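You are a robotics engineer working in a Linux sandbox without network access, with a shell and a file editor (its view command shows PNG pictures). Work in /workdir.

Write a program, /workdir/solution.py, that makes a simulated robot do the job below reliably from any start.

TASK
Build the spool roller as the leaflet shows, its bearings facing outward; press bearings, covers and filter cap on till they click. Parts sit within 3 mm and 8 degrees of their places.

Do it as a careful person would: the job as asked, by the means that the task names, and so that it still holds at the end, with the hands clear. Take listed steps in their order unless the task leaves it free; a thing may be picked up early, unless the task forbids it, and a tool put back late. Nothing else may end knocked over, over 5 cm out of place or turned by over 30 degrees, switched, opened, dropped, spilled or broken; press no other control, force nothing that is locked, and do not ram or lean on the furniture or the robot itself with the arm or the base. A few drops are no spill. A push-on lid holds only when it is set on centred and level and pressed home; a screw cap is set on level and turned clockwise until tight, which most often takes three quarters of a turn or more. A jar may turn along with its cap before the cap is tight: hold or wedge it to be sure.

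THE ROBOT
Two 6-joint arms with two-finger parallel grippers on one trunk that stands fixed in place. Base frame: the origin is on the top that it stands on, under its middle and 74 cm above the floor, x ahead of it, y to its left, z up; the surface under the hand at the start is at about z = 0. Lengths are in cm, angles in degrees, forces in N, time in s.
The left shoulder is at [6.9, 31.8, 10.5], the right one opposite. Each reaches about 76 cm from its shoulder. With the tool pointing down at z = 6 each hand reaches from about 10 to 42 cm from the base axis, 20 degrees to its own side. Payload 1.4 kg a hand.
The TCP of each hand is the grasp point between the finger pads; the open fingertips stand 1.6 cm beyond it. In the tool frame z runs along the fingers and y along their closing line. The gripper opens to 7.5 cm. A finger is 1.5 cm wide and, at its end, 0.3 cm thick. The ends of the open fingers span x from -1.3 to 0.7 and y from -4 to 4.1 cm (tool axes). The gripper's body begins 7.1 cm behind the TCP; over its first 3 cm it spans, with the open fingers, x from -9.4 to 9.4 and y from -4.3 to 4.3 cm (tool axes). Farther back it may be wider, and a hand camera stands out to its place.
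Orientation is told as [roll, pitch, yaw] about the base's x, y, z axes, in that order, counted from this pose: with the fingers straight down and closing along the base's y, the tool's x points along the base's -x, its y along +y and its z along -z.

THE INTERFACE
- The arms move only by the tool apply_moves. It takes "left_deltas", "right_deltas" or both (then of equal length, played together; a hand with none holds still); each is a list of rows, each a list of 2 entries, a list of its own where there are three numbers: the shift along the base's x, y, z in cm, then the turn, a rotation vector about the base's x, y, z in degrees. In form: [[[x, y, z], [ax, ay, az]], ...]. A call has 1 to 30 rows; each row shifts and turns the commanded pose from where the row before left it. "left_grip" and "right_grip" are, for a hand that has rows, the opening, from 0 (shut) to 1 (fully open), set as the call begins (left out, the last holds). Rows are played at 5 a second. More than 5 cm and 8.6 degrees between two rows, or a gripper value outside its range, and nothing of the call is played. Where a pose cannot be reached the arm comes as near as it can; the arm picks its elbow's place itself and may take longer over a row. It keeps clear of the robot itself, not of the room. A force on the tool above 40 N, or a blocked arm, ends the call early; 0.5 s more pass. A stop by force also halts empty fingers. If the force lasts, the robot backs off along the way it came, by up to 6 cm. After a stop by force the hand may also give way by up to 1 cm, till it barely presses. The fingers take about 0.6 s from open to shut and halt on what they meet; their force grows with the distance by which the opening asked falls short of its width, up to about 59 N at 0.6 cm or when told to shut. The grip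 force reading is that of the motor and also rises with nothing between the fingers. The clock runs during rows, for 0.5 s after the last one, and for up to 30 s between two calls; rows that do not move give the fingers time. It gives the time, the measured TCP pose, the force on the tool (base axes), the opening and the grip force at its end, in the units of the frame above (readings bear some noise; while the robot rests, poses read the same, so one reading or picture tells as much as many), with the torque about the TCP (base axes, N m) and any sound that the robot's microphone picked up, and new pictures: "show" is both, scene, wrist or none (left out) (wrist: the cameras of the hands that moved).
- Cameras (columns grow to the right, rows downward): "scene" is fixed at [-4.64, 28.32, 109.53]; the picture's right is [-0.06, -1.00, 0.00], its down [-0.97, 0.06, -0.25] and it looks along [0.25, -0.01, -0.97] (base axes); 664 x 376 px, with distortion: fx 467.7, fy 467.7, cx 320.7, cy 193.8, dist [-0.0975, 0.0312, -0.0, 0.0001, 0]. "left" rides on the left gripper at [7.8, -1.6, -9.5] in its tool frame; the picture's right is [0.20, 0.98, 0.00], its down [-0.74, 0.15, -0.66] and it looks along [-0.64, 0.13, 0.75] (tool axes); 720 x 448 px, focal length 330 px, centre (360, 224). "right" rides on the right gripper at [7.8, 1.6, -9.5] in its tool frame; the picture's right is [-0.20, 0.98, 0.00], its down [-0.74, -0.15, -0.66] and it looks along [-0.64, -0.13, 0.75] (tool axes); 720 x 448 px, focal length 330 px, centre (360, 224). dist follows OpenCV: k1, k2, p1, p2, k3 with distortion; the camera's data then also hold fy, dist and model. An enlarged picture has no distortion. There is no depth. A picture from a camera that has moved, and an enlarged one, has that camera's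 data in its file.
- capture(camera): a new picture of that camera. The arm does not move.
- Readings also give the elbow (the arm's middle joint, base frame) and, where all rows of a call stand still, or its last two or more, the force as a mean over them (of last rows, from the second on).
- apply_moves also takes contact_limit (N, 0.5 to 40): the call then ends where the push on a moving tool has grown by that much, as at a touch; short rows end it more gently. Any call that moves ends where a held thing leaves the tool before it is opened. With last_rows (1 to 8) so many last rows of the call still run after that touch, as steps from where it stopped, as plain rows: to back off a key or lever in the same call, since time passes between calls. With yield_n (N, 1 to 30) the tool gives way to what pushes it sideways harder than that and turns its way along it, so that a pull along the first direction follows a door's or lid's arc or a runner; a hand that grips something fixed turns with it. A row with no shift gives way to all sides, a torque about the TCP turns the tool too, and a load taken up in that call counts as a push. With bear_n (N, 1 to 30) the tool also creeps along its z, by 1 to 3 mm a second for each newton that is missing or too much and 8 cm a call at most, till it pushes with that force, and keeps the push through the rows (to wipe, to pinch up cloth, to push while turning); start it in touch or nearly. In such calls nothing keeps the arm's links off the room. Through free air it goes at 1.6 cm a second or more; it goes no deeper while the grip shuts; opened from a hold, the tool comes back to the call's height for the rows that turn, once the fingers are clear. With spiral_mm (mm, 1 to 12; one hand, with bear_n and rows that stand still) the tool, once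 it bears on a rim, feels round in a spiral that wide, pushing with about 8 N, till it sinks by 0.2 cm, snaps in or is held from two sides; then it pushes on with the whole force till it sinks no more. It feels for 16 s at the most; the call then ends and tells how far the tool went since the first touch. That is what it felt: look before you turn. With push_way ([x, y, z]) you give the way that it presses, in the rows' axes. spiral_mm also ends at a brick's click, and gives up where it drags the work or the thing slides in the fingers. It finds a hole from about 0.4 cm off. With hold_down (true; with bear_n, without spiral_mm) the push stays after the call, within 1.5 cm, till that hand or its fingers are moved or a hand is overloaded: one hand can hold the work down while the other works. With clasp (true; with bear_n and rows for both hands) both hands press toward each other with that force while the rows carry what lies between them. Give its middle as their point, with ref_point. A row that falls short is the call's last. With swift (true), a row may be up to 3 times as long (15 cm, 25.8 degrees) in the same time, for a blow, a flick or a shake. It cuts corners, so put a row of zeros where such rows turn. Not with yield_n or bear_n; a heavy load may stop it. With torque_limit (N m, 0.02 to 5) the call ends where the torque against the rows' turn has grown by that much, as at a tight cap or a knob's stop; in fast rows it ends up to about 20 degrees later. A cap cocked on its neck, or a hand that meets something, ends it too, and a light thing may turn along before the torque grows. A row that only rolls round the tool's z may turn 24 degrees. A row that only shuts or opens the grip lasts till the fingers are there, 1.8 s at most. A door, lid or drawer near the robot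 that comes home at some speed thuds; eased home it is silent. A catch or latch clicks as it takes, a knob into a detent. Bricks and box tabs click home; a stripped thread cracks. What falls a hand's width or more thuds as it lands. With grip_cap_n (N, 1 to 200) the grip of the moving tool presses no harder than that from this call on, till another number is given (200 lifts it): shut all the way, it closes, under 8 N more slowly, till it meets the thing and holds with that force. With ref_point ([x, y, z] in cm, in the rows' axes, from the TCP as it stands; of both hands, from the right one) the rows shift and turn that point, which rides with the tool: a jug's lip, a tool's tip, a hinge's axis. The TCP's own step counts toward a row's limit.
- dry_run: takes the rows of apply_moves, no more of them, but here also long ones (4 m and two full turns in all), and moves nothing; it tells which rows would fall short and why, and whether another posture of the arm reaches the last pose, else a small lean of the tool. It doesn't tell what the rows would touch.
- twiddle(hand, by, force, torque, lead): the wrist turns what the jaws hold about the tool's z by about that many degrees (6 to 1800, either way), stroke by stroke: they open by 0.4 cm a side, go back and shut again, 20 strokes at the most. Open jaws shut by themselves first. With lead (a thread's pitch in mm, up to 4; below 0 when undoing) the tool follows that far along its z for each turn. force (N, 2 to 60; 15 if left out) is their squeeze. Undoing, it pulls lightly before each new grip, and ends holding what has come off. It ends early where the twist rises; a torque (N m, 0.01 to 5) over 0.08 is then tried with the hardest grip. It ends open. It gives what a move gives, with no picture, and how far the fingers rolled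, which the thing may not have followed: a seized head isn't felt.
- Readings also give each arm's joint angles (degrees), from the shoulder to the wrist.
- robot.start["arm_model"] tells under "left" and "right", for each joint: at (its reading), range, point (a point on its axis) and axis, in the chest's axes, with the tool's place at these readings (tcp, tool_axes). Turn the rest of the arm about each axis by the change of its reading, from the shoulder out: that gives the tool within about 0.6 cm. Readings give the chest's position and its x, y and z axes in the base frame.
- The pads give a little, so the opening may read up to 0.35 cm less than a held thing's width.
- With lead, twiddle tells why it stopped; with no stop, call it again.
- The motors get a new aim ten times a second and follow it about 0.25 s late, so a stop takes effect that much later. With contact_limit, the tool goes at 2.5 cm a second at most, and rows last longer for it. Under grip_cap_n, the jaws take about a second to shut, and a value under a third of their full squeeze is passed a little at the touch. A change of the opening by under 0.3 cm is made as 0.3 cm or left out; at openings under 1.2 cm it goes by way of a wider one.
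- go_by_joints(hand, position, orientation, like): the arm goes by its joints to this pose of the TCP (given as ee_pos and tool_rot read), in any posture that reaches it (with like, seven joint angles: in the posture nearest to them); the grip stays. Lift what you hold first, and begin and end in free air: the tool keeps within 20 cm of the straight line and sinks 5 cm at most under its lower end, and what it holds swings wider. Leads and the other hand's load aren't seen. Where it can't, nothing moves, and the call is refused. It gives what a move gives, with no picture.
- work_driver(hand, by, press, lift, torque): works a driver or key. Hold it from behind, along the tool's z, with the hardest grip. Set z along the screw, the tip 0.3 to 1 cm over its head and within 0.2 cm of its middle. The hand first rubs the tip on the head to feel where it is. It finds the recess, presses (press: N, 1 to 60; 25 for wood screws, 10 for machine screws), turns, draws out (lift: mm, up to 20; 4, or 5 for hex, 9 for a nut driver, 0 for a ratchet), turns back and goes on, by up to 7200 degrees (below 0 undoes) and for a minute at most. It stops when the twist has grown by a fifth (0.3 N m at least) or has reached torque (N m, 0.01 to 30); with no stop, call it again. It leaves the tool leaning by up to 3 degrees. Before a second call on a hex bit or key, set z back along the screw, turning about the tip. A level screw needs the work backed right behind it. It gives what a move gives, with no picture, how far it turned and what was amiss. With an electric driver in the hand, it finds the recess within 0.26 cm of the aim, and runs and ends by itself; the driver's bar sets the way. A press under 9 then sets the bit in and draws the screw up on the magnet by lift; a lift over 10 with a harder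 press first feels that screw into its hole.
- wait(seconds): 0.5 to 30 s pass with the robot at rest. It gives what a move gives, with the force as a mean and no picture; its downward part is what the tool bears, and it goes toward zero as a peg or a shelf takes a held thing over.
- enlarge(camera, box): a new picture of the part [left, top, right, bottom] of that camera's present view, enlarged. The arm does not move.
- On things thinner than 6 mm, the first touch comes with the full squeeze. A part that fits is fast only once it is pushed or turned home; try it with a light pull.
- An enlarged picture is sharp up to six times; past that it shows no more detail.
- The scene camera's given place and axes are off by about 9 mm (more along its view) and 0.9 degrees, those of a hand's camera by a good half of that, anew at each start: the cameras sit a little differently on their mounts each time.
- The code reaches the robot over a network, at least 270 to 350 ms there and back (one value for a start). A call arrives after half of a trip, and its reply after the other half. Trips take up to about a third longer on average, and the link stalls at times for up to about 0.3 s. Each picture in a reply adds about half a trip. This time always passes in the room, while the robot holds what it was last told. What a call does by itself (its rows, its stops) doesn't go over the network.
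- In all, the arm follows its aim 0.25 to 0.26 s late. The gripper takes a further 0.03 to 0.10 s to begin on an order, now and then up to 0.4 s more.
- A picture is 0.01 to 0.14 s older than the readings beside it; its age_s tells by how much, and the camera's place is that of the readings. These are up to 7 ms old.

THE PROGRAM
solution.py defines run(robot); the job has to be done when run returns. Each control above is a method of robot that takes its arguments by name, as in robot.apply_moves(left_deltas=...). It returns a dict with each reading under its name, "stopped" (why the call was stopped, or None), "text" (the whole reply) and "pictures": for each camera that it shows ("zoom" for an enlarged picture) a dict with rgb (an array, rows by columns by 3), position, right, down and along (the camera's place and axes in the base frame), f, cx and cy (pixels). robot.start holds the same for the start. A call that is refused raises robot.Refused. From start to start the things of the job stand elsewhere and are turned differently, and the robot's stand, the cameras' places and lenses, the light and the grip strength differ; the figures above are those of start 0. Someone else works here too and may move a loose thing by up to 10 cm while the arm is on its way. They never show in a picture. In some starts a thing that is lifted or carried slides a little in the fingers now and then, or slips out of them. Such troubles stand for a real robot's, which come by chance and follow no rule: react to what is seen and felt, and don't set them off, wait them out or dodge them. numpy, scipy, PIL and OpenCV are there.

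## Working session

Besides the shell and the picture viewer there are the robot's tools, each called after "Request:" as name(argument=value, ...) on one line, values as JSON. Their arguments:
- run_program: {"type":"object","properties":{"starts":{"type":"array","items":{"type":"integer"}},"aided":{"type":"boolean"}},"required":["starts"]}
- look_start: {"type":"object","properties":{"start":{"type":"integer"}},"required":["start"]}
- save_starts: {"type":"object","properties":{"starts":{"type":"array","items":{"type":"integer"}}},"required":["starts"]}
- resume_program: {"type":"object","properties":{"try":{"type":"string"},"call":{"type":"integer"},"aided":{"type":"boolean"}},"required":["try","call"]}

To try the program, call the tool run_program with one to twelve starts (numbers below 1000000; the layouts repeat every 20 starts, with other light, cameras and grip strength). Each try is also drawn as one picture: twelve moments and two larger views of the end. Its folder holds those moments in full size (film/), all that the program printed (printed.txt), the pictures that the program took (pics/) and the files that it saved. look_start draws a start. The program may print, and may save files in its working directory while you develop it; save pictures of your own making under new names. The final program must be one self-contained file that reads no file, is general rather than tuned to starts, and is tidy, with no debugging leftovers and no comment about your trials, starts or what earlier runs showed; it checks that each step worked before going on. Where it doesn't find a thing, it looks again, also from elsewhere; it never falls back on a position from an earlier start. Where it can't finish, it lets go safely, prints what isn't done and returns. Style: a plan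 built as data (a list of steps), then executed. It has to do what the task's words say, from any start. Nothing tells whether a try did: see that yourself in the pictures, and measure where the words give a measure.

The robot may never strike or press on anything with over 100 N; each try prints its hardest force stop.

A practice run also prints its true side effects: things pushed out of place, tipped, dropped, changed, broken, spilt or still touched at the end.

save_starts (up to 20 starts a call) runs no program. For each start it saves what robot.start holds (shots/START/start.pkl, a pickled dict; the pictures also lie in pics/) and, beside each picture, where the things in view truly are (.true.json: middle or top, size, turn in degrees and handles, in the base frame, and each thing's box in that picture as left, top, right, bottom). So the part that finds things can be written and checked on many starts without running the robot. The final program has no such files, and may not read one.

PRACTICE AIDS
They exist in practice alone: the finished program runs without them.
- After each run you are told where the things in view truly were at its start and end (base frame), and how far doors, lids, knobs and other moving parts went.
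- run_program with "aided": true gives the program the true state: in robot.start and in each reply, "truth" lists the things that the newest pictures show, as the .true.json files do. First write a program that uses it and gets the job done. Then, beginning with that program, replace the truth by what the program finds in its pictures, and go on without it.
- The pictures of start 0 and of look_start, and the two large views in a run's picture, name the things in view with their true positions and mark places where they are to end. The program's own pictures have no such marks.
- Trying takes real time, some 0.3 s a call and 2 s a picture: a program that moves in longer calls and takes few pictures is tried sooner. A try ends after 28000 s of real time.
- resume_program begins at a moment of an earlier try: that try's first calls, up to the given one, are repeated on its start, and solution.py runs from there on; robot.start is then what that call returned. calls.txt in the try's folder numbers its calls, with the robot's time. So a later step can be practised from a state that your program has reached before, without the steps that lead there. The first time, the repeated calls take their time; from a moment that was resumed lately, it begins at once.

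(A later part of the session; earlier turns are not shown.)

```bash
cd /workdir; ls runs/003_start4 runs/003_start4/*/; cat runs/003_start4/calls.txt; grep -v "^right_\|^chest" runs/003_start4/printed.txt | cut -c1-600
```

```text
runs/003_start4:
calls.txt
film
film.png
pics
printed.txt
solution.py

runs/003_start4/film/:
00_0s.png
01_0s.png
02_6s.png
03_6s.png
04_6s.png
05_12s.png
06_12s.png
07_18s.png
08_18s.png
09_18s.png
10_20s.png
11_20s.png

runs/003_start4/pics/:
000_left.json
000_left.png
000_right.json
000_right.png
000_scene.json
000_scene.png
002_left.json
002_left.png
003_zoom.json
003_zoom.png
004_zoom.json
004_zoom.png
005_zoom.json
005_zoom.png
006_zoom.json
006_zoom.png
007_left.json
007_left.png
009_left.json
009_left.png
010_left.json
010_left.png
011_left.json
011_left.png
013_left.json
013_left.png
014_left.json
014_left.png
016_left.json
016_left.png
1 1.1 s apply_moves
2 2.7 s apply_moves
3 3.1 s enlarge
4 3.6 s enlarge
5 4.1 s enlarge
6 4.5 s enlarge
7 6.3 s apply_moves
8 7.8 s apply_moves
9 10.4 s apply_moves
10 12.3 s apply_moves
11 14.3 s apply_moves
12 18.1 s apply_moves
13 19.2 s apply_moves
[{'name': 'roller cheek', 'centre': [25.9, 37.6, 2.6], 'size': [12.4, 4.9, 2.0], 'yaw': -90.0, 'tilt': 0, 'foot_top_z': [1.6, 3.7]}, {'name': 'roller cheek', 'centre': [35.4, 37.6, 2.6], 'size': [12.4, 4.9, 2.0], 'yaw': -90.0, 'tilt': 0, 'foot_top_z': [1.6, 3.7]}, {'name': 'filter cup', 'centre': [43.7, 33.5, 1.4], 'size': [2.8, 2.8, 2.7], 'yaw': 89.0, 'tilt': 90, 'foot_top_z': [-0.3, 3.0]}, {'name': 'felt plug', 'centre': [37.3, 48.1, 2.1], 'size': [2.0, 2.0, 2.5], 'yaw': 150.0, 'tilt': 0, 'foot_top_z': [0.8, 3.3]}, {'name': 'bearing cover', 'centre': [33.0, -18.8, 1.5], 'size': [12.0, 2.8, 1
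clock: 1.1
left_ee_pos: [39.37, 29.41, 15.15]
left_tool_rot: [-0.3, 0.6, -0.2]
left_contact_force: [-0.8, 0.1, -1.2]
left_wrist_torque: [0.02, -0.02, -0.04]
left_grip_width: 7.51
left_grasp_force: 0.1
left_joint angles: [0.7, 25.2, 0.0, 67.7, 87.7, 89.7, 0.6]
left_elbow: [19.21, 29.8, 34.4]
left hand out of reach, approached as far as the arm can: row 2 (row 2: joint 4 at its end (1 is at the shoulder); short by 2.1 cm and 0.0 degrees)
left joints allow a turn about the tool's z of: [120.0, -120.0]
clock: 2.7
left_ee_pos: [36.38, 22.5, 17.18]
left_tool_rot: [-0.3, -21.8, -10.9]
left_contact_force: [1.2, 0.8, 1.3]
left_wrist_torque: [0.01, 0.05, -0.04]
left_grip_width: 7.51
left_grasp_force: 0.1
left_joint angles: [14.0, -0.9, 0.0, 95.0, 64.1, 90.9, 2.8]
left_elbow: [7.5, 29.6, 36.91]
left joints allow a turn about the tool's z of: [130.0, -120.0]
dict_keys(['stopped', 'text', 'clock', 'left_ee_pos', 'left_tool_rot', 'left_contact_force', 'left_wrist_torque', 'left_grip_width', 'left_grasp_force', 'left_joint angles', 'left_elbow', 'right_ee_pos', 'right_tool_rot', 'right_contact_force', 'right_wrist_torque', 'right_grip_width', 'right_grasp_force', 'right_joint angles', 'right_elbow', "left joints allow a turn about the tool's z of", 'chest position', 'chest axes', 'truth', 'pictures'])
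[{'name': 'roller cheek', 'centre': [25.9, 37.6, 2.6], 'size': [12.4, 4.9, 2.0], 'yaw': -90.0, 'tilt': 0, 'foot_top_z': [1.6, 3.7]}, {'name': 'roller cheek', 'centre': [35.4, 37.6, 2.6], 'size': [12.4, 4.9, 2.0], 'yaw': -90.0, 'tilt': 0, 'foot_top_z': [1.6, 3.7]}, {'name': 'filter cup', 'centre': [43.7, 33.5, 1.4], 'size': [2.8, 2.8, 2.7], 'yaw': 89.0, 'tilt': 90, 'foot_top_z': [-0.3, 3.0]}, {'name': 'felt plug', 'centre': [37.3, 48.1, 2.1], 'size': [2.0, 2.0, 2.5], 'yaw': 150.0, 'tilt': 0, 'foot_top_z': [0.8, 3.3]}, {'name': 'bearing cover', 'centre': [33.0, -18.8, 1.5], 'size': [12.0, 2.8, 1
2.00 times; it has an f, cx and cy of its own
{'position': array([25.59, 22.88, 23.11]), 'right': array([ 0.0036,  0.9967, -0.0821]), 'down': array([0.4655, 0.071 , 0.8822]), 'along': array([ 0.8851, -0.0413, -0.4637]), 'f': 659.1, 'cx': 100.0, 'cy': 48.0, 'age_s': 0.04} (448, 720, 3)
clock: 6.3
left_ee_pos: [30.59, 16.52, 9.3]
left_tool_rot: [0.0, -0.9, 0.2]
left_contact_force: [0.0, 0.0, 0.6]
left_wrist_torque: [0.03, -0.02, -0.05]
left_grip_width: 7.51
left_grasp_force: 0.1
left_joint angles: [25.2, 10.0, 0.0, 100.8, 68.4, 90.4, 25.3]
left_elbow: [11.99, 27.18, 36.5]
left joints allow a turn about the tool's z of: [150.0, -90.0]
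clock: 7.8
left_ee_pos: [26.37, 16.39, 9.2]
left_tool_rot: [0.4, 19.1, 0.1]
left_contact_force: [1.3, -0.9, -0.1]
left_wrist_torque: [0.0, -0.01, 0.02]
left_grip_width: 7.51
left_grasp_force: 0.1
left_joint angles: [24.6, 18.7, 0.0, 96.5, 82.4, 82.5, 23.5]
left_elbow: [15.51, 25.6, 35.5]
left joints allow a turn about the tool's z of: [150.0, -90.0]
clock: 10.4
left_ee_pos: [32.07, 38.26, 9.15]
left_tool_rot: [0.2, 0.1, 0.1]
left_contact_force: [-3.6, -1.4, -1.4]
left_wrist_torque: [0.01, 0.02, 0.05]
left_grip_width: 7.51
left_grasp_force: 0.1
left_joint angles: [-15.1, 10.0, 0.0, 101.4, 68.7, 90.2, -15.0]
left_elbow: [12.3, 31.69, 36.51]
left joints allow a turn about the tool's z of: [100.0, -140.0]
clock: 12.3
left_ee_pos: [42.29, 48.52, 5.33]
left_tool_rot: [0.6, -0.4, 0.1]
left_contact_force: [-4.7, -2.2, -1.5]
left_wrist_torque: [0.02, -0.01, 0.01]
left_grip_width: 7.51
left_grasp_force: 0.1
left_joint angles: [-24.3, 40.8, 0.0, 65.4, 73.2, 90.3, -24.3]
left_elbow: [23.59, 37.89, 30.51]
left joints allow a turn about the tool's z of: [90.0, -150.0]
clock: 14.3
left_ee_pos: [44.16, 34.96, 4.97]
left_tool_rot: [0.2, 0.1, 0.1]
left_contact_force: [-1.5, -0.3, -0.7]
left_wrist_torque: [-0.03, 0.03, -0.04]
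left_grip_width: 7.51
left_grasp_force: 0.2
left_joint angles: [-6.6, 36.8, 0.0, 73.1, 70.2, 90.2, -6.5]
left_elbow: [23.7, 32.0, 31.72]
left joints allow a turn about the tool's z of: [110.0, -130.0]
clock: 18.1
left_ee_pos: [33.57, -2.78, 8.75]
left_tool_rot: [-0.2, -0.9, -53.1]
left_contact_force: [-2.7, 1.9, -1.5]
left_wrist_torque: [-0.01, -0.02, 0.02]
left_grip_width: 7.51
left_grasp_force: 0.0
left_joint angles: [50.2, 49.9, 0.0, 41.7, 87.6, 89.8, -3.0]
left_elbow: [20.19, 12.99, 27.52]
left hand out of reach, approached as far as the arm can: row 14 (row 14: joint 4 at its end (1 is at the shoulder); short by 2.1 cm and 3.0 degrees)
left joints allow a turn about the tool's z of: [120.0, -120.0]
clock: 19.2
left_ee_pos: [33.67, -3.47, 8.25]
left_tool_rot: [-0.2, -1.2, -53.1]
left_contact_force: [-3.9, 3.8, -1.1]
left_wrist_torque: [-0.01, 0.0, -0.04]
left_grip_width: 7.51
left_grasp_force: 0.0
left_joint angles: [50.6, 51.6, 0.0, 39.6, 87.6, 89.8, -2.6]
left_elbow: [20.39, 12.51, 26.91]
left hand out of reach, approached as far as the arm can: row 1 (row 1: joint 4 at its end (1 is at the shoulder); short by 1.9 cm and 0.0 degrees)
left joints allow a turn about the tool's z of: [120.0, -120.0]
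```

View /workdir/runs/003_start4/film.png

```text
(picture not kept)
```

```bash
cd /workdir; cat > dev/mont.py <<'EOF'
import sys
from PIL import Image, ImageDraw
def mont(files,out,cols=2,rot=True,scale=1):
    ims=[Image.open(f).convert('RGB') for f in files]
    if rot: ims=[i.rotate(180) for i in ims]
    if scale!=1: ims=[i.resize((int(i.width*scale),int(i.height*scale)),Image.LANCZOS) for i in ims]
    w=max(i.width for i in ims);h=max(i.height for i in ims)
    W=Image.new('RGB',(w*cols,h*((len(ims)+cols-1)//cols)))
    for k,i in enumerate(ims):
        ImageDraw.Draw(i).text((3,3),files[k].split('/')[-1],fill=(255,255,0))
        W.paste(i,((k%cols)*w,(k//cols)*h))
    W.save(out)
if __name__=='__main__':
    a=sys.argv[1:]
    mont(a[4:],a[0],int(a[1]),a[2]=='1',float(a[3]))
EOF
cd runs/003_start4/pics; python3 /workdir/dev/mont.py /tmp/a.png 2 1 1 006_zoom.png 005_zoom.png 004_zoom.png 003_zoom.png 002_left.png;  python3 /workdir/dev/mont.py /tmp/b.png 2 1 1 007_left.png 009_left.png 010_left.png 011_left.png 013_left.png 014_left.png
```

```text
(no output)
```

View /tmp/a.png

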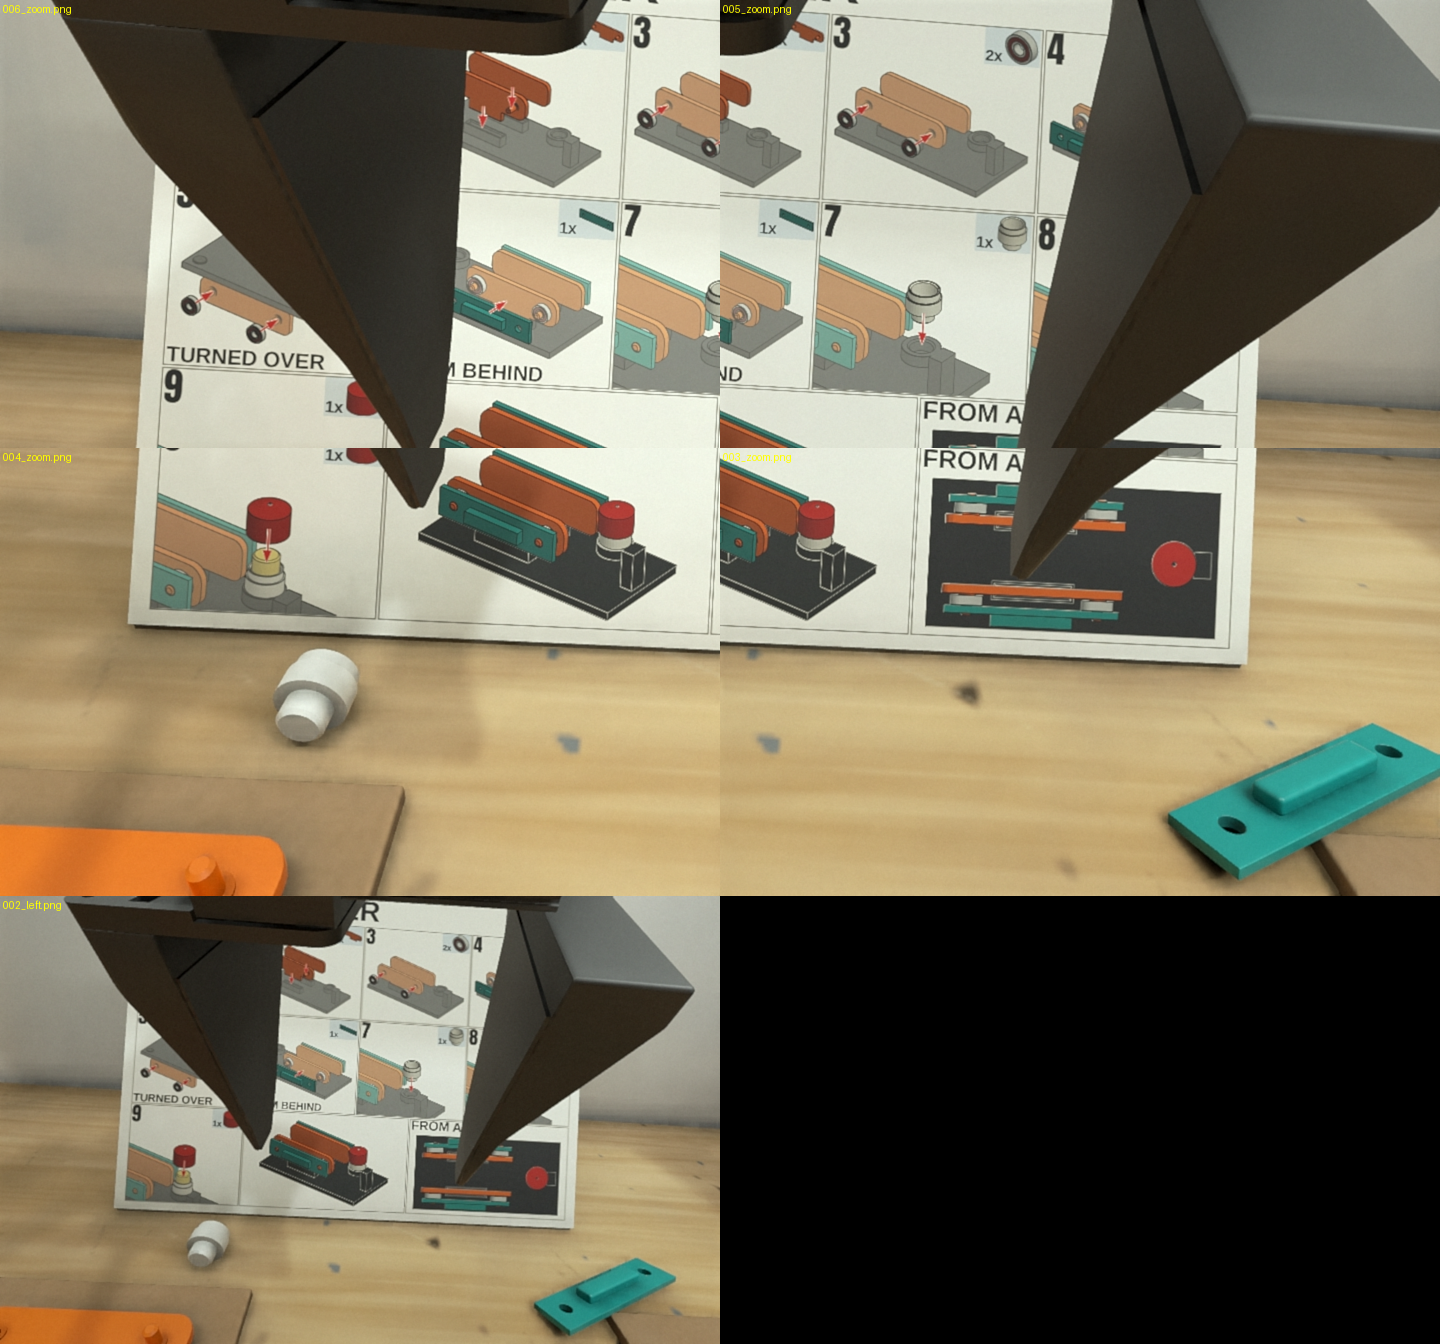

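View /tmp/b.png

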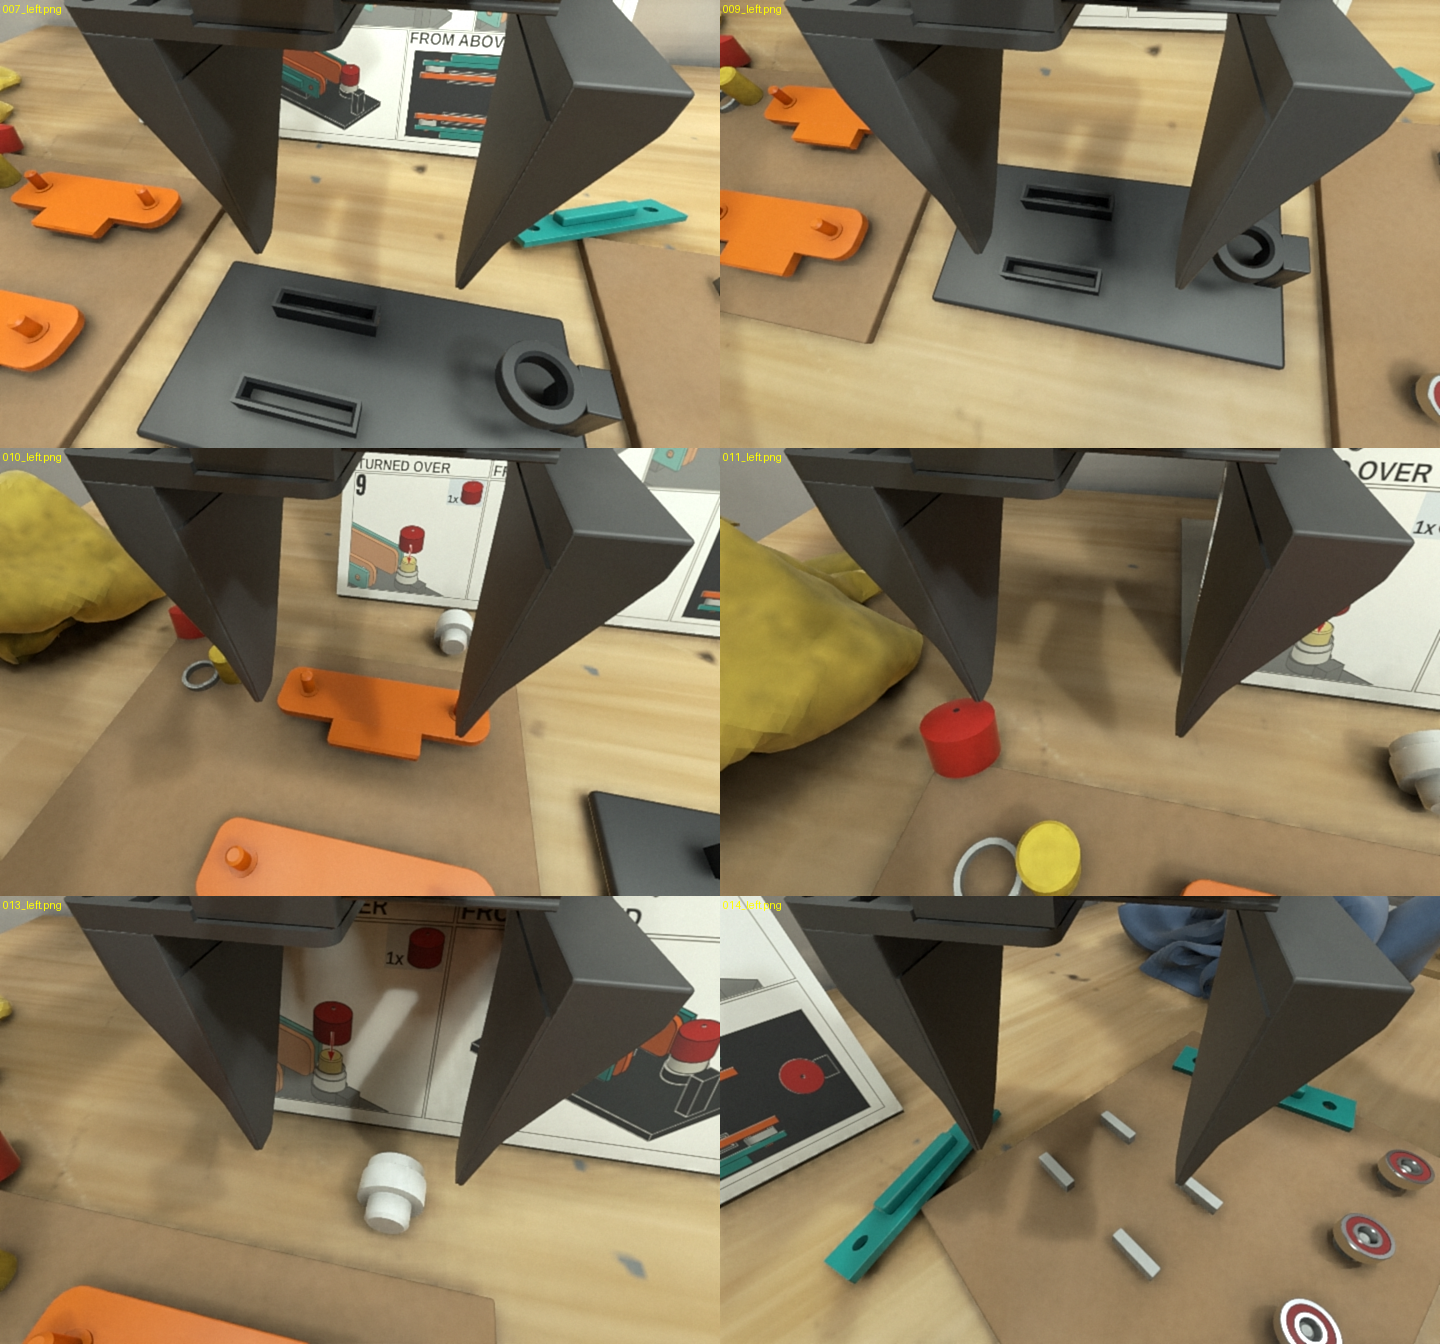

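```bash
cd /workdir; python3 -c "
import json,pickle
for s in range(20):
    th={}
    for c in ['scene','left','right']:
        d=json.load(open(f'shots/{s}/pics/000_{c}.true.json'))
        for t in d['things']:
            th[(t['name'],tuple(t.get('centre',t.get('top',[]))))]=t
    st=pickle.load(open(f'shots/{s}/start.pkl','rb'))
    o=[]
    for k in sorted(th):
        t=th[k]
        n=t['name'].split()[-1]
        if n in('cover','plug','cap','cup','cheek','base','leaflet'):
            c=t['centre'];o.append(f\"{n}({c[0]:.0f},{c[1]:.0f},{c[2]:.1f}|{t['yaw']:.0f},{t['tilt']})\")
    print(s,' '.join(o),'L',[round(x) for x in st['left_ee_pos']],'R',[round(x) for x in st['right_ee_pos']])
"
cat > /tmp/k.py <<'EOF'
import pickle,numpy as np
from scipy.spatial.transform import Rotation as Rot
np.set_printoptions(precision=3,suppress=True)
for s in (0,4,7):
  st=pickle.load(open(f'/workdir/shots/{s}/start.pkl','rb'))
  for h in('left','right'):
    m=st['arm_model'][h]
    q=np.array([0,0,0,90,90,90,0.])
    R=np.eye(3);t=np.zeros(3);out=[]
    for i in range(7):
        a=np.array(m['axis'][i]);p=np.array(m['point'][i])
        if i==2: continue
        out.append(np.r_[R@p+t,R@a])
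        Ri=Rot.from_rotvec(a/np.linalg.norm(a)*(q[i]-m['at'][i]),degrees=True).as_matrix()
        t=R@(p-Ri@p)+t;R=R@Ri
    if s==0: print(np.array(out))
    print(s,h,R@m['tcp']+t,(R@np.array(m['tool_axes']).T).T.ravel())
EOF
python3 /tmp/k.py; python3 -c "import cv2,scipy,numpy;print(cv2.__version__,scipy.__version__,numpy.__version__)"; python3 -c "import matplotlib"; which gcc g++ cc
```

```text
0 cover(36,-10,1.5|-22,0) cover(37,7,2.2|95,7) plug(42,50,1.3|112,0) cap(33,60,2.0|-145,0) cup(40,61,2.2|123,0) base(29,26,2.3|-90,0) cheek(20,44,1.8|-3,8) cheek(36,48,2.6|-90,0) L [19, 63, 12] R [40, -30, 12]
1 cover(37,-20,1.5|174,0) cover(39,-11,1.9|-17,16) plug(44,51,1.0|89,90) cap(23,43,2.0|-39,0) cup(32,57,1.4|2,90) cheek(25,34,2.4|-154,8) cheek(42,35,1.9|18,12) L [19, 63, 11] R [40, -30, 12]
2 cover(35,2,2.0|-36,7) cover(36,-15,1.5|157,0) cup(39,59,2.2|140,0) base(29,21,2.3|-90,0) cheek(25,43,2.6|-93,0) cheek(41,42,1.7|-95,14) leaflet(57,18,13.3|-96,0) L [40, 30, 12] R [40, -30, 12]
3 cover(30,-9,1.5|-115,0) cover(42,5,1.7|171,10) plug(22,46,2.1|171,0) cap(27,64,2.0|-16,0) cup(37,60,2.2|-90,0) base(29,26,2.3|-90,0) cheek(22,53,1.8|0,0) cheek(39,46,2.5|-49,15) L [19, 63, 12] R [40, -30, 12]
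4 cover(33,-19,1.5|-163,0) cover(42,3,1.1|-67,19) plug(37,48,2.1|150,0) cap(41,53,1.7|26,20) cup(44,34,1.4|89,90) base(29,16,2.3|-90,0) cheek(26,38,2.6|-90,0) cheek(35,38,2.6|-90,0) leaflet(58,23,13.3|-89,0) L [40, 30, 12] R [40, -30, 12]
5 cover(34,2,2.2|147,10) cover(39,-12,1.5|131,0) plug(29,34,2.1|63,0) cap(32,59,2.0|-1,0) cup(38,54,2.2|-32,0) base(29,21,2.3|-90,0) cheek(21,44,1.9|152,8) cheek(36,42,2.6|-91,0) leaflet(57,26,13.3|-86,0) L [40, 30, 12] R [40, -30, 12]
6 cover(33,-21,1.5|-178,0) cover(36,-12,1.9|144,5) plug(24,42,2.1|1,0) cap(29,55,1.7|-142,22) cup(40,49,2.2|6,0) base(29,16,2.3|-90,0) cheek(22,33,1.8|-1,0) cheek(36,39,2.6|60,0) leaflet(56,19,13.3|-81,0) L [40, 30, 12] R [40, -30, 12]
7 cover(37,-0,1.5|135,0) cover(42,-16,1.3|111,11) plug(19,44,1.0|88,90) cap(30,53,2.0|101,0) cup(36,57,1.4|-179,90) cheek(26,38,2.6|-89,0) cheek(39,40,2.6|-152,14) L [19, 63, 11] R [40, -30, 12]
8 cover(14,13,1.0|83,17) cover(34,-0,2.0|-114,26) plug(32,40,2.1|-123,0) cap(20,60,2.0|-90,0) cup(33,64,2.2|39,0) base(24,26,2.3|-90,0) cheek(25,46,2.4|-79,9) cheek(36,51,2.0|-128,11) leaflet(55,29,13.3|-92,0) L [40, 30, 12] R [39, -30, 12]
9 cover(38,-6,1.5|131,0) cover(39,7,2.1|68,7) plug(37,39,2.1|-58,0) cap(20,48,1.7|169,25) cup(30,66,1.4|112,60) base(29,26,2.3|-90,0) cheek(26,48,2.6|-90,0) cheek(39,49,2.3|160,13) leaflet(59,22,13.3|-91,0) L [40, 30, 12] R [40, -30, 12]
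10 cover(35,-21,1.5|-1,0) cover(40,-14,1.5|-21,0) plug(39,24,1.3|116,0) cap(20,44,1.7|-179,23) cup(37,50,2.2|-90,0) base(29,16,2.3|-90,0) cheek(26,38,2.6|-90,0) cheek(36,41,2.5|103,7) leaflet(55,28,13.3|-91,0) L [40, 30, 12] R [40, -30, 12]
11 cover(38,-4,2.3|176,0) cover(42,-15,1.3|-114,10) plug(27,46,2.1|30,0) cap(25,50,2.0|-90,0) cup(35,52,2.2|-124,0) cheek(23,37,2.2|-170,10) cheek(41,36,1.7|105,15) L [19, 63, 12] R [40, -30, 12]
12 cover(29,-4,2.1|100,29) cover(42,8,1.3|64,9) plug(24,55,2.1|160,0) cap(32,60,1.7|-171,24) cup(40,54,2.2|59,0) base(29,21,2.3|-90,0) cheek(24,41,2.4|-161,10) cheek(40,44,2.1|107,15) L [16, 54, 12] R [40, -30, 12]
13 cover(31,-6,2.3|-90,0) cover(41,-4,1.4|-52,9) plug(21,48,2.1|-76,0) cap(20,44,1.7|52,21) cup(33,56,1.4|38,60) cheek(28,35,2.5|81,7) cheek(42,50,1.6|102,12) L [19, 63, 10] R [40, -30, 13]
14 cover(35,-9,1.5|-2,0) cover(39,12,1.4|-101,7) plug(30,59,2.1|-162,0) cap(22,56,2.0|-31,0) cup(37,57,2.2|-101,0) base(29,26,2.3|-90,0) cheek(21,46,1.7|-147,7) cheek(34,45,2.2|-103,8) L [19, 63, 12] R [40, -30, 12]
15 cover(33,-6,1.5|60,0) cover(40,9,1.8|-122,13) plug(19,62,1.0|-90,90) cap(36,55,2.0|151,0) cup(42,63,1.4|161,60) base(29,26,2.3|-90,0) cheek(20,47,1.6|-90,14) cheek(41,46,2.0|157,11) L [19, 63, 11] R [40, -30, 12]
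16 cover(35,-9,1.5|-113,0) cover(40,8,1.5|-71,0) plug(32,53,2.1|-102,0) cap(17,57,1.2|156,180) cup(18,42,1.4|-97,90) base(29,26,2.3|-90,0) cheek(27,47,2.6|-94,0) cheek(38,48,2.6|84,0) L [19, 63, 12] R [40, -30, 12]
17 cover(40,-1,1.5|-159,0) cover(42,11,1.2|118,8) cup(40,60,2.2|-141,0) base(29,26,2.3|-90,0) cheek(21,44,2.0|-171,9) cheek(42,40,1.7|47,9) leaflet(60,25,13.3|-89,0) L [40, 30, 13] R [40, -30, 12]
18 cover(34,-19,1.5|-156,0) cover(37,-8,2.3|18,0) plug(30,47,2.1|-24,0) cup(30,55,1.4|-173,60) base(29,16,2.3|-90,0) cheek(24,35,2.5|-136,10) cheek(39,31,2.0|79,7) leaflet(57,24,13.3|-81,0) L [40, 30, 12] R [40, -30, 12]
19 cover(29,-13,1.1|180,18) cover(42,1,1.2|-85,17) plug(23,44,2.1|-144,0) cap(33,69,1.2|74,180) cup(32,52,2.2|-23,0) base(29,26,2.3|-90,0) cheek(20,51,1.7|-170,6) cheek(42,41,1.7|145,7) leaflet(60,23,13.3|-91,0) L [40, 30, 12] R [40, -30, 12]
[[ 6.    30.    -4.09   0.     0.    -1.   ]
 [ 7.995 29.996  0.     0.     1.     0.   ]
 [ 7.994 29.996 26.409  0.     1.     0.   ]
 [32.499 29.997 32.404  0.     1.    -0.   ]
 [36.447 29.999 25.01   1.    -0.     0.   ]
 [32.501 30.001 21.474 -0.     0.     1.   ]]
0 left [28.101 29.997  8.372] [-1.  0. -0.  0.  1. -0.  0. -0. -1.]
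[[  6.    -30.     -4.09    0.      0.      1.   ]
 [  8.    -29.994   0.     -0.      1.      0.   ]
 [  7.998 -29.996  26.401  -0.      1.      0.   ]
 [ 32.504 -29.992  32.402  -0.      1.      0.   ]
 [ 36.453 -29.998  25.005  -1.     -0.     -0.   ]
 [ 32.496 -30.003  21.478   0.      0.     -1.   ]]
0 right [ 28.104 -29.995   8.376] [-1. -0. -0. -0.  1.  0.  0.  0. -1.]
4 left [28.098 29.996  8.376] [-1. -0.  0.  0.  1. -0. -0. -0. -1.]
4 right [ 28.093 -30.002   8.367] [-1. -0.  0. -0.  1.  0. -0.  0. -1.]
7 left [28.093 30.001  8.378] [-1. -0.  0. -0.  1.  0. -0.  0. -1.]
7 right [ 28.095 -30.004   8.369] [-1.  0.  0. -0.  1.  0. -0. -0. -1.]
4.12.0 1.16.1 2.3.5Traceback (most recent call last):
  File "<string>", line 1, in <module>
    import matplotlib
ModuleNotFoundError: No module named 'matplotlib'
which: no gcc in (/usr/local/sbin:/usr/local/bin:/usr/sbin:/usr/bin:/sbin:/bin)
which: no g++ in (/usr/local/sbin:/usr/local/bin:/usr/sbin:/usr/bin:/sbin:/bin)
which: no cc in (/usr/local/sbin:/usr/local/bin:/usr/sbin:/usr/bin:/sbin:/bin)
```

```bash
cd /workdir
cat > dev/base.py <<'EOF'
import numpy as np, pickle, time
from scipy.spatial.transform import Rotation as Rot
np.set_printoptions(precision=2,suppress=True,linewidth=170)
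R0=np.diag([-1.,1,-1])
def rpy(r,p,y): return Rot.from_euler('xyz',[r,p,y],degrees=True).as_matrix()@R0
def rv(v): return Rot.from_rotvec(v,degrees=True).as_matrix()
def logR(R): return Rot.from_matrix(R).as_rotvec(degrees=True)
SIDE={'left':1,'right':-1}
LO=np.array([-148,-88,2,-88,2,-118.]);HI=np.array([173,118,175,88,178,118.])
def ik(h,p,R):
    s=SIDE[h]
    W=np.array(p)-4.4*R[:,0]-16.64*R[:,2]-[6,30*s,10.5]
    az=np.arctan2(W[1],W[0])
    M=rv([0,0,-np.degrees(az)])@R@R0
    th=np.arctan2(M[0,2],M[2,2]);b=-np.arcsin(M[1,2]);c=np.arctan2(M[1,0],M[1,1])
    r=np.hypot(W[0],W[1])-2+7.395*np.sin(th);z=W[2]+7.395*np.cos(th)
    l1,l2=26.4,np.hypot(24.5,6);d=np.hypot(r,z)
    ce=(d*d-l1*l1-l2*l2)/(2*l1*l2)
    if abs(ce)>1: return None
    e=np.arccos(ce);q2=np.arctan2(r,z)-np.arctan2(l2*np.sin(e),l1+l2*np.cos(e))
    q3=e+np.arctan2(6,24.5)
    return np.degrees([-s*az,q2,q3,th+np.pi-q2-q3,np.pi/2+s*b,s*c])
def margin(h,p,R):
    q=ik(h,p,R)
    return -99 if q is None else min((q-LO).min(),(HI-q).min())
def fk(h,q):
    s=SIDE[h];A=rv([0,0,-s*q[0]]);p=np.array([6,30*s,10.5])+A@[2,0,0];pts=[p]
    A=A@rv([0,q[1],0]);p=p+A@[0,0,26.4];pts.append(p)
    A=A@rv([0,q[2]-90,0]);p=p+A@[24.5,0,6];pts.append(p)
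    A=A@rv([0,q[3]-90,0]);p=p+A@[0,0,-7.395];pts.append(p)
    A=A@rv([s*(q[4]-90),0,0])@rv([0,0,s*q[5]])@R0
    return p+A@[4.4,0,16.64],A
LOG=[]
class Arm:
    def __init__(s,robot,h):
        s.r=robot;s.h=h;s.last=robot.start
        s.p,s.R=s.read()
    def read(s):
        return np.array(s.last[s.h+'_ee_pos'],float),rpy(*s.last[s.h+'_tool_rot'])
    def go(s,p=None,R=None,grip=None,step=3,astep=8,hold=0,**kw):
        p=s.p if p is None else np.array(p,float);R=s.R if R is None else R
        d=p-s.p;w=logR(R@s.R.T)
        n=int(max(1,np.ceil(np.linalg.norm(d)/step),np.ceil(np.linalg.norm(w)/astep)))
        m=min(margin(s.h,s.p+d*i/n,rv(w*i/n)@s.R) for i in range(1,n+1))
        if m<0.5: print('UNREACH',p,m);return None
        rows=[[list(d/n),list(w/n)]]*n+[[[0,0,0],[0,0,0]]]*hold
        while rows:
            a={s.h+'_deltas':rows[:30]};rows=rows[30:]
            if grip is not None:a[s.h+'_grip']=grip
            s.last=s.r.apply_moves(**a,**kw)
            if s.last['stopped']:
                print('STOP',s.last['stopped']);p,R=s.read();break
        s.p,s.R=p,R
        s.last['cmd']=(s.h,p,R);LOG.append(s.last)
        return s.last
    def say(s,tag=''):
        l=s.last;h=s.h;p,R=s.read()
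        extra=[x for x in l['text'].split('\n') if not x.startswith(('left_','right_','chest','clock','left joints','right joints'))]
        print(tag,'t',l['clock'],'p',p,'err',p-s.p,logR(R@s.R.T),'F',l[h+'_contact_force'],'w',l[h+'_grip_width'],l[h+'_grasp_force'],*extra)
    def shot(s,P=None,zoom=1,cam=None):
        cam=cam or s.h
        if P is None: r=s.r.capture(camera=cam)
        else:
            if cam=='scene': c=s.r.start['pictures']['scene'];C=np.array([c['right'],c['down'],c['along']]);o=c['position'];W,H=664,376
            else:
                p,R=s.read();o=p+R@CAMP[s.h];C=CAMR[s.h]@R.T;c=dict(f=330,cx=360,cy=224);W,H=720,448
            v=C@(np.array(P)-o);u=v[0]/v[2]*c['f']+c['cx'];w=v[1]/v[2]*c['f']+c['cy']
            a=W/2/zoom;b=H/2/zoom;u=np.clip(u,a,W-a);w=np.clip(w,b,H-b)
            r=s.r.enlarge(camera=cam,box=[float(u-a),float(w-b),float(u+a),float(w+b)])
        LOG.append(r);return r
CAMP={'left':np.array([7.8,-1.6,-9.5]),'right':np.array([7.8,1.6,-9.5])}
CAMR={'left':np.array([[.2,.98,0],[-.74,.15,-.66],[-.64,.13,.75]]),'right':np.array([[-.2,.98,0],[-.74,-.15,-.66],[-.64,-.13,.75]])}
def save(): pickle.dump(LOG,open('log.pkl','wb'))
EOF
cat dev/base.py > solution.py; cat >> solution.py <<'EOF'
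def run(robot):
    L=Arm(robot,'left');LOG.append(robot.start)
    print(ik('left',*L.read()),robot.start['left_joint angles'])
    def view(P,R,off,zoom):
        p=np.array(P)-R@off
        L.go([L.p[0],L.p[1],max(L.p[2],9)])
        if L.go([p[0],p[1],max(p[2],9)],R) is None: return
        L.go(p,R,hold=2);L.say('view');L.shot(P,zoom)
    # base
    view([28.8,16,1],rpy(0,25,0),[4,0,13],1.3)
    view([28.8,19,1],rpy(0,10,-90),[1,0,8],2)
    view([28.8,19,1],rpy(0,-15,0),[1,0,6],2.5)
    view([28.8,9,3],rpy(0,-15,0),[1,0,6],2.2)
    view([28.8,9,3],rpy(0,25,0),[1,0,6],2.5)
    # cheek
    view([35.4,37.6,2.2],rpy(0,25,0),[2.5,0,7],2.2)
    view([35.4,37.6,2.2],rpy(0,-20,0),[2,0,6],2.2)
    view([25.9,37.6,2.2],rpy(0,-10,90),[1,0,7],2.2)
    L.shot([57.7,22.8,13.3],2.5,'scene')
    view([39.4,51,2],rpy(0,-15,20),[1,0,6],3)
    L.shot([57.7,22.8,13.3],2.3,'scene')
    view([43.7,33.5,1.4],rpy(0,-15,-60),[0,0,6],5)
    view([42.1,2.7,1.1],rpy(0,-15,0),[1.5,0,6],2.2)
    view([23.9,-0.3,2],rpy(0,-25,-50),[0,0,5],5)
    # gripper seen from the side
    L.go([26,10,12]);L.go([26,45,12],rpy(0,0,0));L.go([24,62,8],rpy(0,0,0),hold=2);L.say()
    L.shot([24,62,14],2.5,'scene')
    L.go(R=rpy(0,0,50),hold=2);L.shot([24,62,14],2.5,'scene')
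    L.go(R=rpy(0,0,-40),hold=2);L.shot([24,62,14],2.5,'scene')
    for g in (1,.6,.3,0):
        L.go(grip=g,hold=4);L.say('grip');L.shot()
    # is the base loose?
    L.go([28.8,26.8,8],rpy(0,0,0));L.go([22.3,23,5]);L.go([22.3,23,1.9],step=.5,contact_limit=8);L.say('down')
    for i in range(7):
        L.go(L.p+[.3,0,0]);L.say('push')
    r=L.go(L.p+[-1,0,8],show='both');print([t for t in r['truth'] if 'base' in t['name']])
    save()
EOF
```

```text
(no output)
```

Request:
run_program(starts=[4], aided=true)

```text
start 4: the program ran to its end; ended at 95 s after 68 calls; force stops 0; side effects: none; picture: runs/004_start4/film.png
truly, at the start (base frame, cm): roller cheek middle [25.9, 37.6, 2.6], turned -90.0 degrees; roller cheek middle [35.4, 37.6, 2.6], turned -90.0 degrees; filter cup middle [43.7, 33.5, 1.4], turned 89.0 degrees; felt plug middle [37.3, 48.1, 2.1], turned 150.0 degrees; bearing cover middle [33.0, -18.8, 1.5], turned -163.0 degrees; skate bearing middle [23.9, -11.7, 2.0], turned -90.0 degrees; skate bearing middle [23.9, -17.4, 2.0], turned -90.0 degrees; bearing cover middle [42.1, 2.7, 1.1], turned -67.0 degrees; filter cap middle [41.4, 53.3, 1.7], turned 26.0 degrees; blue shorts middle [43.9, -37.2, 3.2], its own corners (two of the hem, then the upper outer ends) [[39.9, -42.0, 0.1], [50.9, -40.1, 0.1], [52.6, -42.3, 2.6], [39.6, -46.3, 0.5]], the middle of its top edge [52.4, -38.0, 4.5], 19% lying open; cheek board middle [30.6, 41.6, 0.8], turned -90.0 degrees; roller leaflet middle [57.7, 22.8, 13.3], turned -89.0 degrees; roller base middle [28.8, 16.0, 2.3], turned -90.0 degrees; bearing board middle [30.4, -8.8, 1.0], turned -90.0 degrees; yellow t-shirt middle [42.9, 67.6, 3.5], its own corners (two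 of the hem, then the upper outer ends) [[36.9, 65.2, 0.1], [42.0, 69.9, 0.1], [53.5, 66.5, 0.1], [45.4, 63.7, 0.1]], the middle of its top edge [44.5, 65.5, 7.7], 17% lying open
truly, at the end (base frame, cm): roller cheek middle [25.9, 37.6, 2.6], turned -90.0 degrees; roller cheek middle [35.4, 37.6, 2.6], turned -90.0 degrees; filter cup middle [43.7, 33.5, 1.4], turned 89.0 degrees; felt plug middle [37.3, 48.1, 2.1], turned 150.0 degrees; bearing cover middle [33.0, -18.8, 1.5], turned -163.0 degrees; bearing cover middle [42.1, 2.7, 1.1], turned -67.0 degrees; filter cap middle [41.4, 53.3, 1.7], turned 26.0 degrees; blue shorts middle [43.9, -37.2, 3.2], its own corners (two of the hem, then the upper outer ends) [[39.9, -42.0, 0.1], [50.9, -40.1, 0.1], [52.6, -42.3, 2.6], [39.6, -46.3, 0.5]], the middle of its top edge [52.4, -38.0, 4.5], 19% lying open; roller base middle [28.9, 16.0, 2.3], turned -91.0 degrees; cheek board middle [30.6, 41.6, 0.8], turned -90.0 degrees; bearing board middle [30.4, -8.8, 1.0], turned -90.0 degrees; roller leaflet middle [57.7, 22.8, 13.3], turned -89.0 degrees
1] [-0.1   0.1   0.42] F [-0.3, 0.0, -0.6] w 7.51 0.1
view t 12.6 p [28.06 18.99  7.24] err [-0.15 -0.01  0.19] [-0.29  0.2  -0.38] F [-1.1, -0.7, 0.5] w 7.51 0.0
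view t 17.1 p [28.1   9.18  9.  ] err [-0.11  0.18 -0.05] [-0.29  0.4  -0.18] F [0.0, 1.7, 0.2] w 7.51 0.0
UNREACH [32.24  9.    9.  ] -9.39003710021828
UNREACH [40.62 37.6   9.  ] -23.889911791890057
view t 24.8 p [35.19 37.76  8.57] err [-0.04  0.16  0.05] [0.28 0.1  0.1 ] F [1.2, 0.1, 0.4] w 7.51 0.0
view t 30.9 p [25.94 37.36  9.25] err [ 0.04 -0.01 -0.02] [ 0.1  -0.2  -0.43] F [1.5, 0.4, -0.1] w 7.51 0.1
view t 36.9 p [38.7  50.76  8.29] err [-0.15 -0.04  0.24] [0.27 0.1  0.08] F [0.0, 1.0, 0.5] w 7.51 0.0
view t 43.1 p [42.8  34.96  7.51] err [-0.12  0.12  0.31] [0.31 0.07 0.53] F [0.8, 0.6, 0.4] w 7.51 0.0
view t 49.1 p [42.05  2.64  7.47] err [ 0.05 -0.06  0.19] [-0.29 -0.1  -0.08] F [-0.8, 0.1, 0.5] w 7.51 0.1
view t 54.1 p [22.75  1.36  6.7 ] err [0.21 0.04 0.17] [-0.23 -0.19  0.2 ] F [-0.1, -0.3, 0.7] w 7.51 0.1
 t 61.8 p [24.23 61.99  7.98] err [ 0.23 -0.01 -0.02] [ 0.3 -0.1  0.2] F [-0.6, -2.0, -0.6] w 7.51 0.0
grip t 71.2 p [23.91 62.1   7.78] err [-0.09  0.1  -0.22] [-0.23  0.19  0.4 ] F [1.1, 0.8, 0.1] w 7.51 0.0
grip t 73.7 p [23.92 62.02  7.78] err [-0.08  0.02 -0.22] [-0.31  0.26  0.2 ] F [-0.8, 0.4, -0.1] w 4.51 0.0
grip t 76.2 p [23.96 62.06  7.79] err [-0.04  0.06 -0.21] [-0.15  0.13  0.2 ] F [0.1, 0.9, 1.2] w 2.3 0.0
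grip t 78.6 p [23.94 62.03  7.79] err [-0.06  0.03 -0.21] [-0.23  0.19  0.2 ] F [0.4, 0.8, -0.3] w 0.0 42.6
down t 86.1 p [22.35 22.99  1.98] err [ 0.05 -0.01  0.08] [-0.3  0.   0. ] F [-0.9, 0.0, 0.3] w 0.0 42.5
push t 87.2 p [22.34 23.03  1.85] err [-0.26  0.03 -0.05] [-0.2  0.4 -0.1] F [-1.5, 0.4, 0.1] w 0.0 42.6
push t 88.2 p [22.52 23.08  1.81] err [-0.38  0.08 -0.09] [-0.1  0.5  0. ] F [-2.7, -0.4, 1.3] w 0.0 42.1
push t 89.3 p [22.53 23.08  1.82] err [-0.67  0.08 -0.08] [0.  1.1 0. ] F [-1.7, -1.0, 0.7] w 0.0 42.2
push t 90.3 p [22.57 23.09  1.83] err [-0.93  0.09 -0.07] [0.  1.8 0. ] F [-2.2, -0.5, -0.6] w 0.0 42.4
push t 91.3 p [22.6  23.08  1.85] err [-1.2   0.08 -0.05] [ 0.1  2.4 -0. ] F [-3.2, 0.0, 1.1] w 0.0 42.0
push t 92.3 p [22.65 23.11  1.87] err [-1.45  0.11 -0.03] [0.  3.1 0. ] F [-3.7, 1.0, 0.2] w 0.0 42.8
push t 93.3 p [22.76 23.14  1.92] err [-1.64  0.14  0.02] [ 0.   3.7 -0.1] F [-4.6, -1.1, 0.5] w 0.0 42.2
[{'name': 'roller base', 'centre': [28.9, 16.0, 2.3], 'size': [20.0, 10.0, 4.6], 'yaw': -91.0, 'tilt': 0, 'foot_top_z': [0.0, 4.6]}]
```

```bash
cd /workdir/runs/004_start4; ls . pics | tr '\n' ' '; head -5 printed.txt; cd pics; f=($(ls *zoom.png)); python3 /workdir/dev/mont.py /tmp/a.png 2 1 1 ${f[@]:0:5} ${f[6]};  python3 /workdir/dev/mont.py /tmp/b.png 2 0 1  ${f[7]} ${f[@]:11:3}; python3 /workdir/dev/mont.py /tmp/c.png 2 1 1  ${f[@]:8:3} $(ls *left.png | sed -n 3,5p)
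```

```text
.: calls.txt film film.png log.pkl pics printed.txt solution.py  pics: 000_left.json 000_left.png 000_right.json 000_right.png 000_scene.json 000_scene.png 006_zoom.json 006_zoom.png 011_zoom.json 011_zoom.png 016_zoom.json 016_zoom.png 023_zoom.json 023_zoom.png 028_zoom.json 028_zoom.png 029_zoom.json 029_zoom.png 034_zoom.json 034_zoom.png 035_zoom.json 035_zoom.png 040_zoom.json 040_zoom.png 045_zoom.json 045_zoom.png 050_zoom.json 050_zoom.png 055_zoom.json 055_zoom.png 058_zoom.json 058_zoom.png 060_zoom.json 060_zoom.png 063_left.json 063_left.png 065_left.json 065_left.png 067_left.json 067_left.png 070_left.json 070_left.png 084_left.json 084_left.png 084_scene.json 084_scene.png [ 0.47 25.16 75.75 79.89 89.69  0.36] [0.4, 25.2, 0.0, 75.8, 79.9, 89.7, 0.4]
UNREACH [37.92 16.   11.09] -24.124013922402725
view t 6.5 p [28.7  16.69  8.69] err [-0.1   0.06 -0.01] [-0.1   0.1   0.42] F [-0.3, 0.0, -0.6] w 7.51 0.1
view t 12.6 p [28.06 18.99  7.24] err [-0.15 -0.01  0.19] [-0.29  0.2  -0.38] F [-1.1, -0.7, 0.5] w 7.51 0.0
view t 17.1 p [28.1   9.18  9.  ] err [-0.11  0.18 -0.05] [-0.29  0.4  -0.18] F [0.0, 1.7, 0.2] w 7.51 0.0
```

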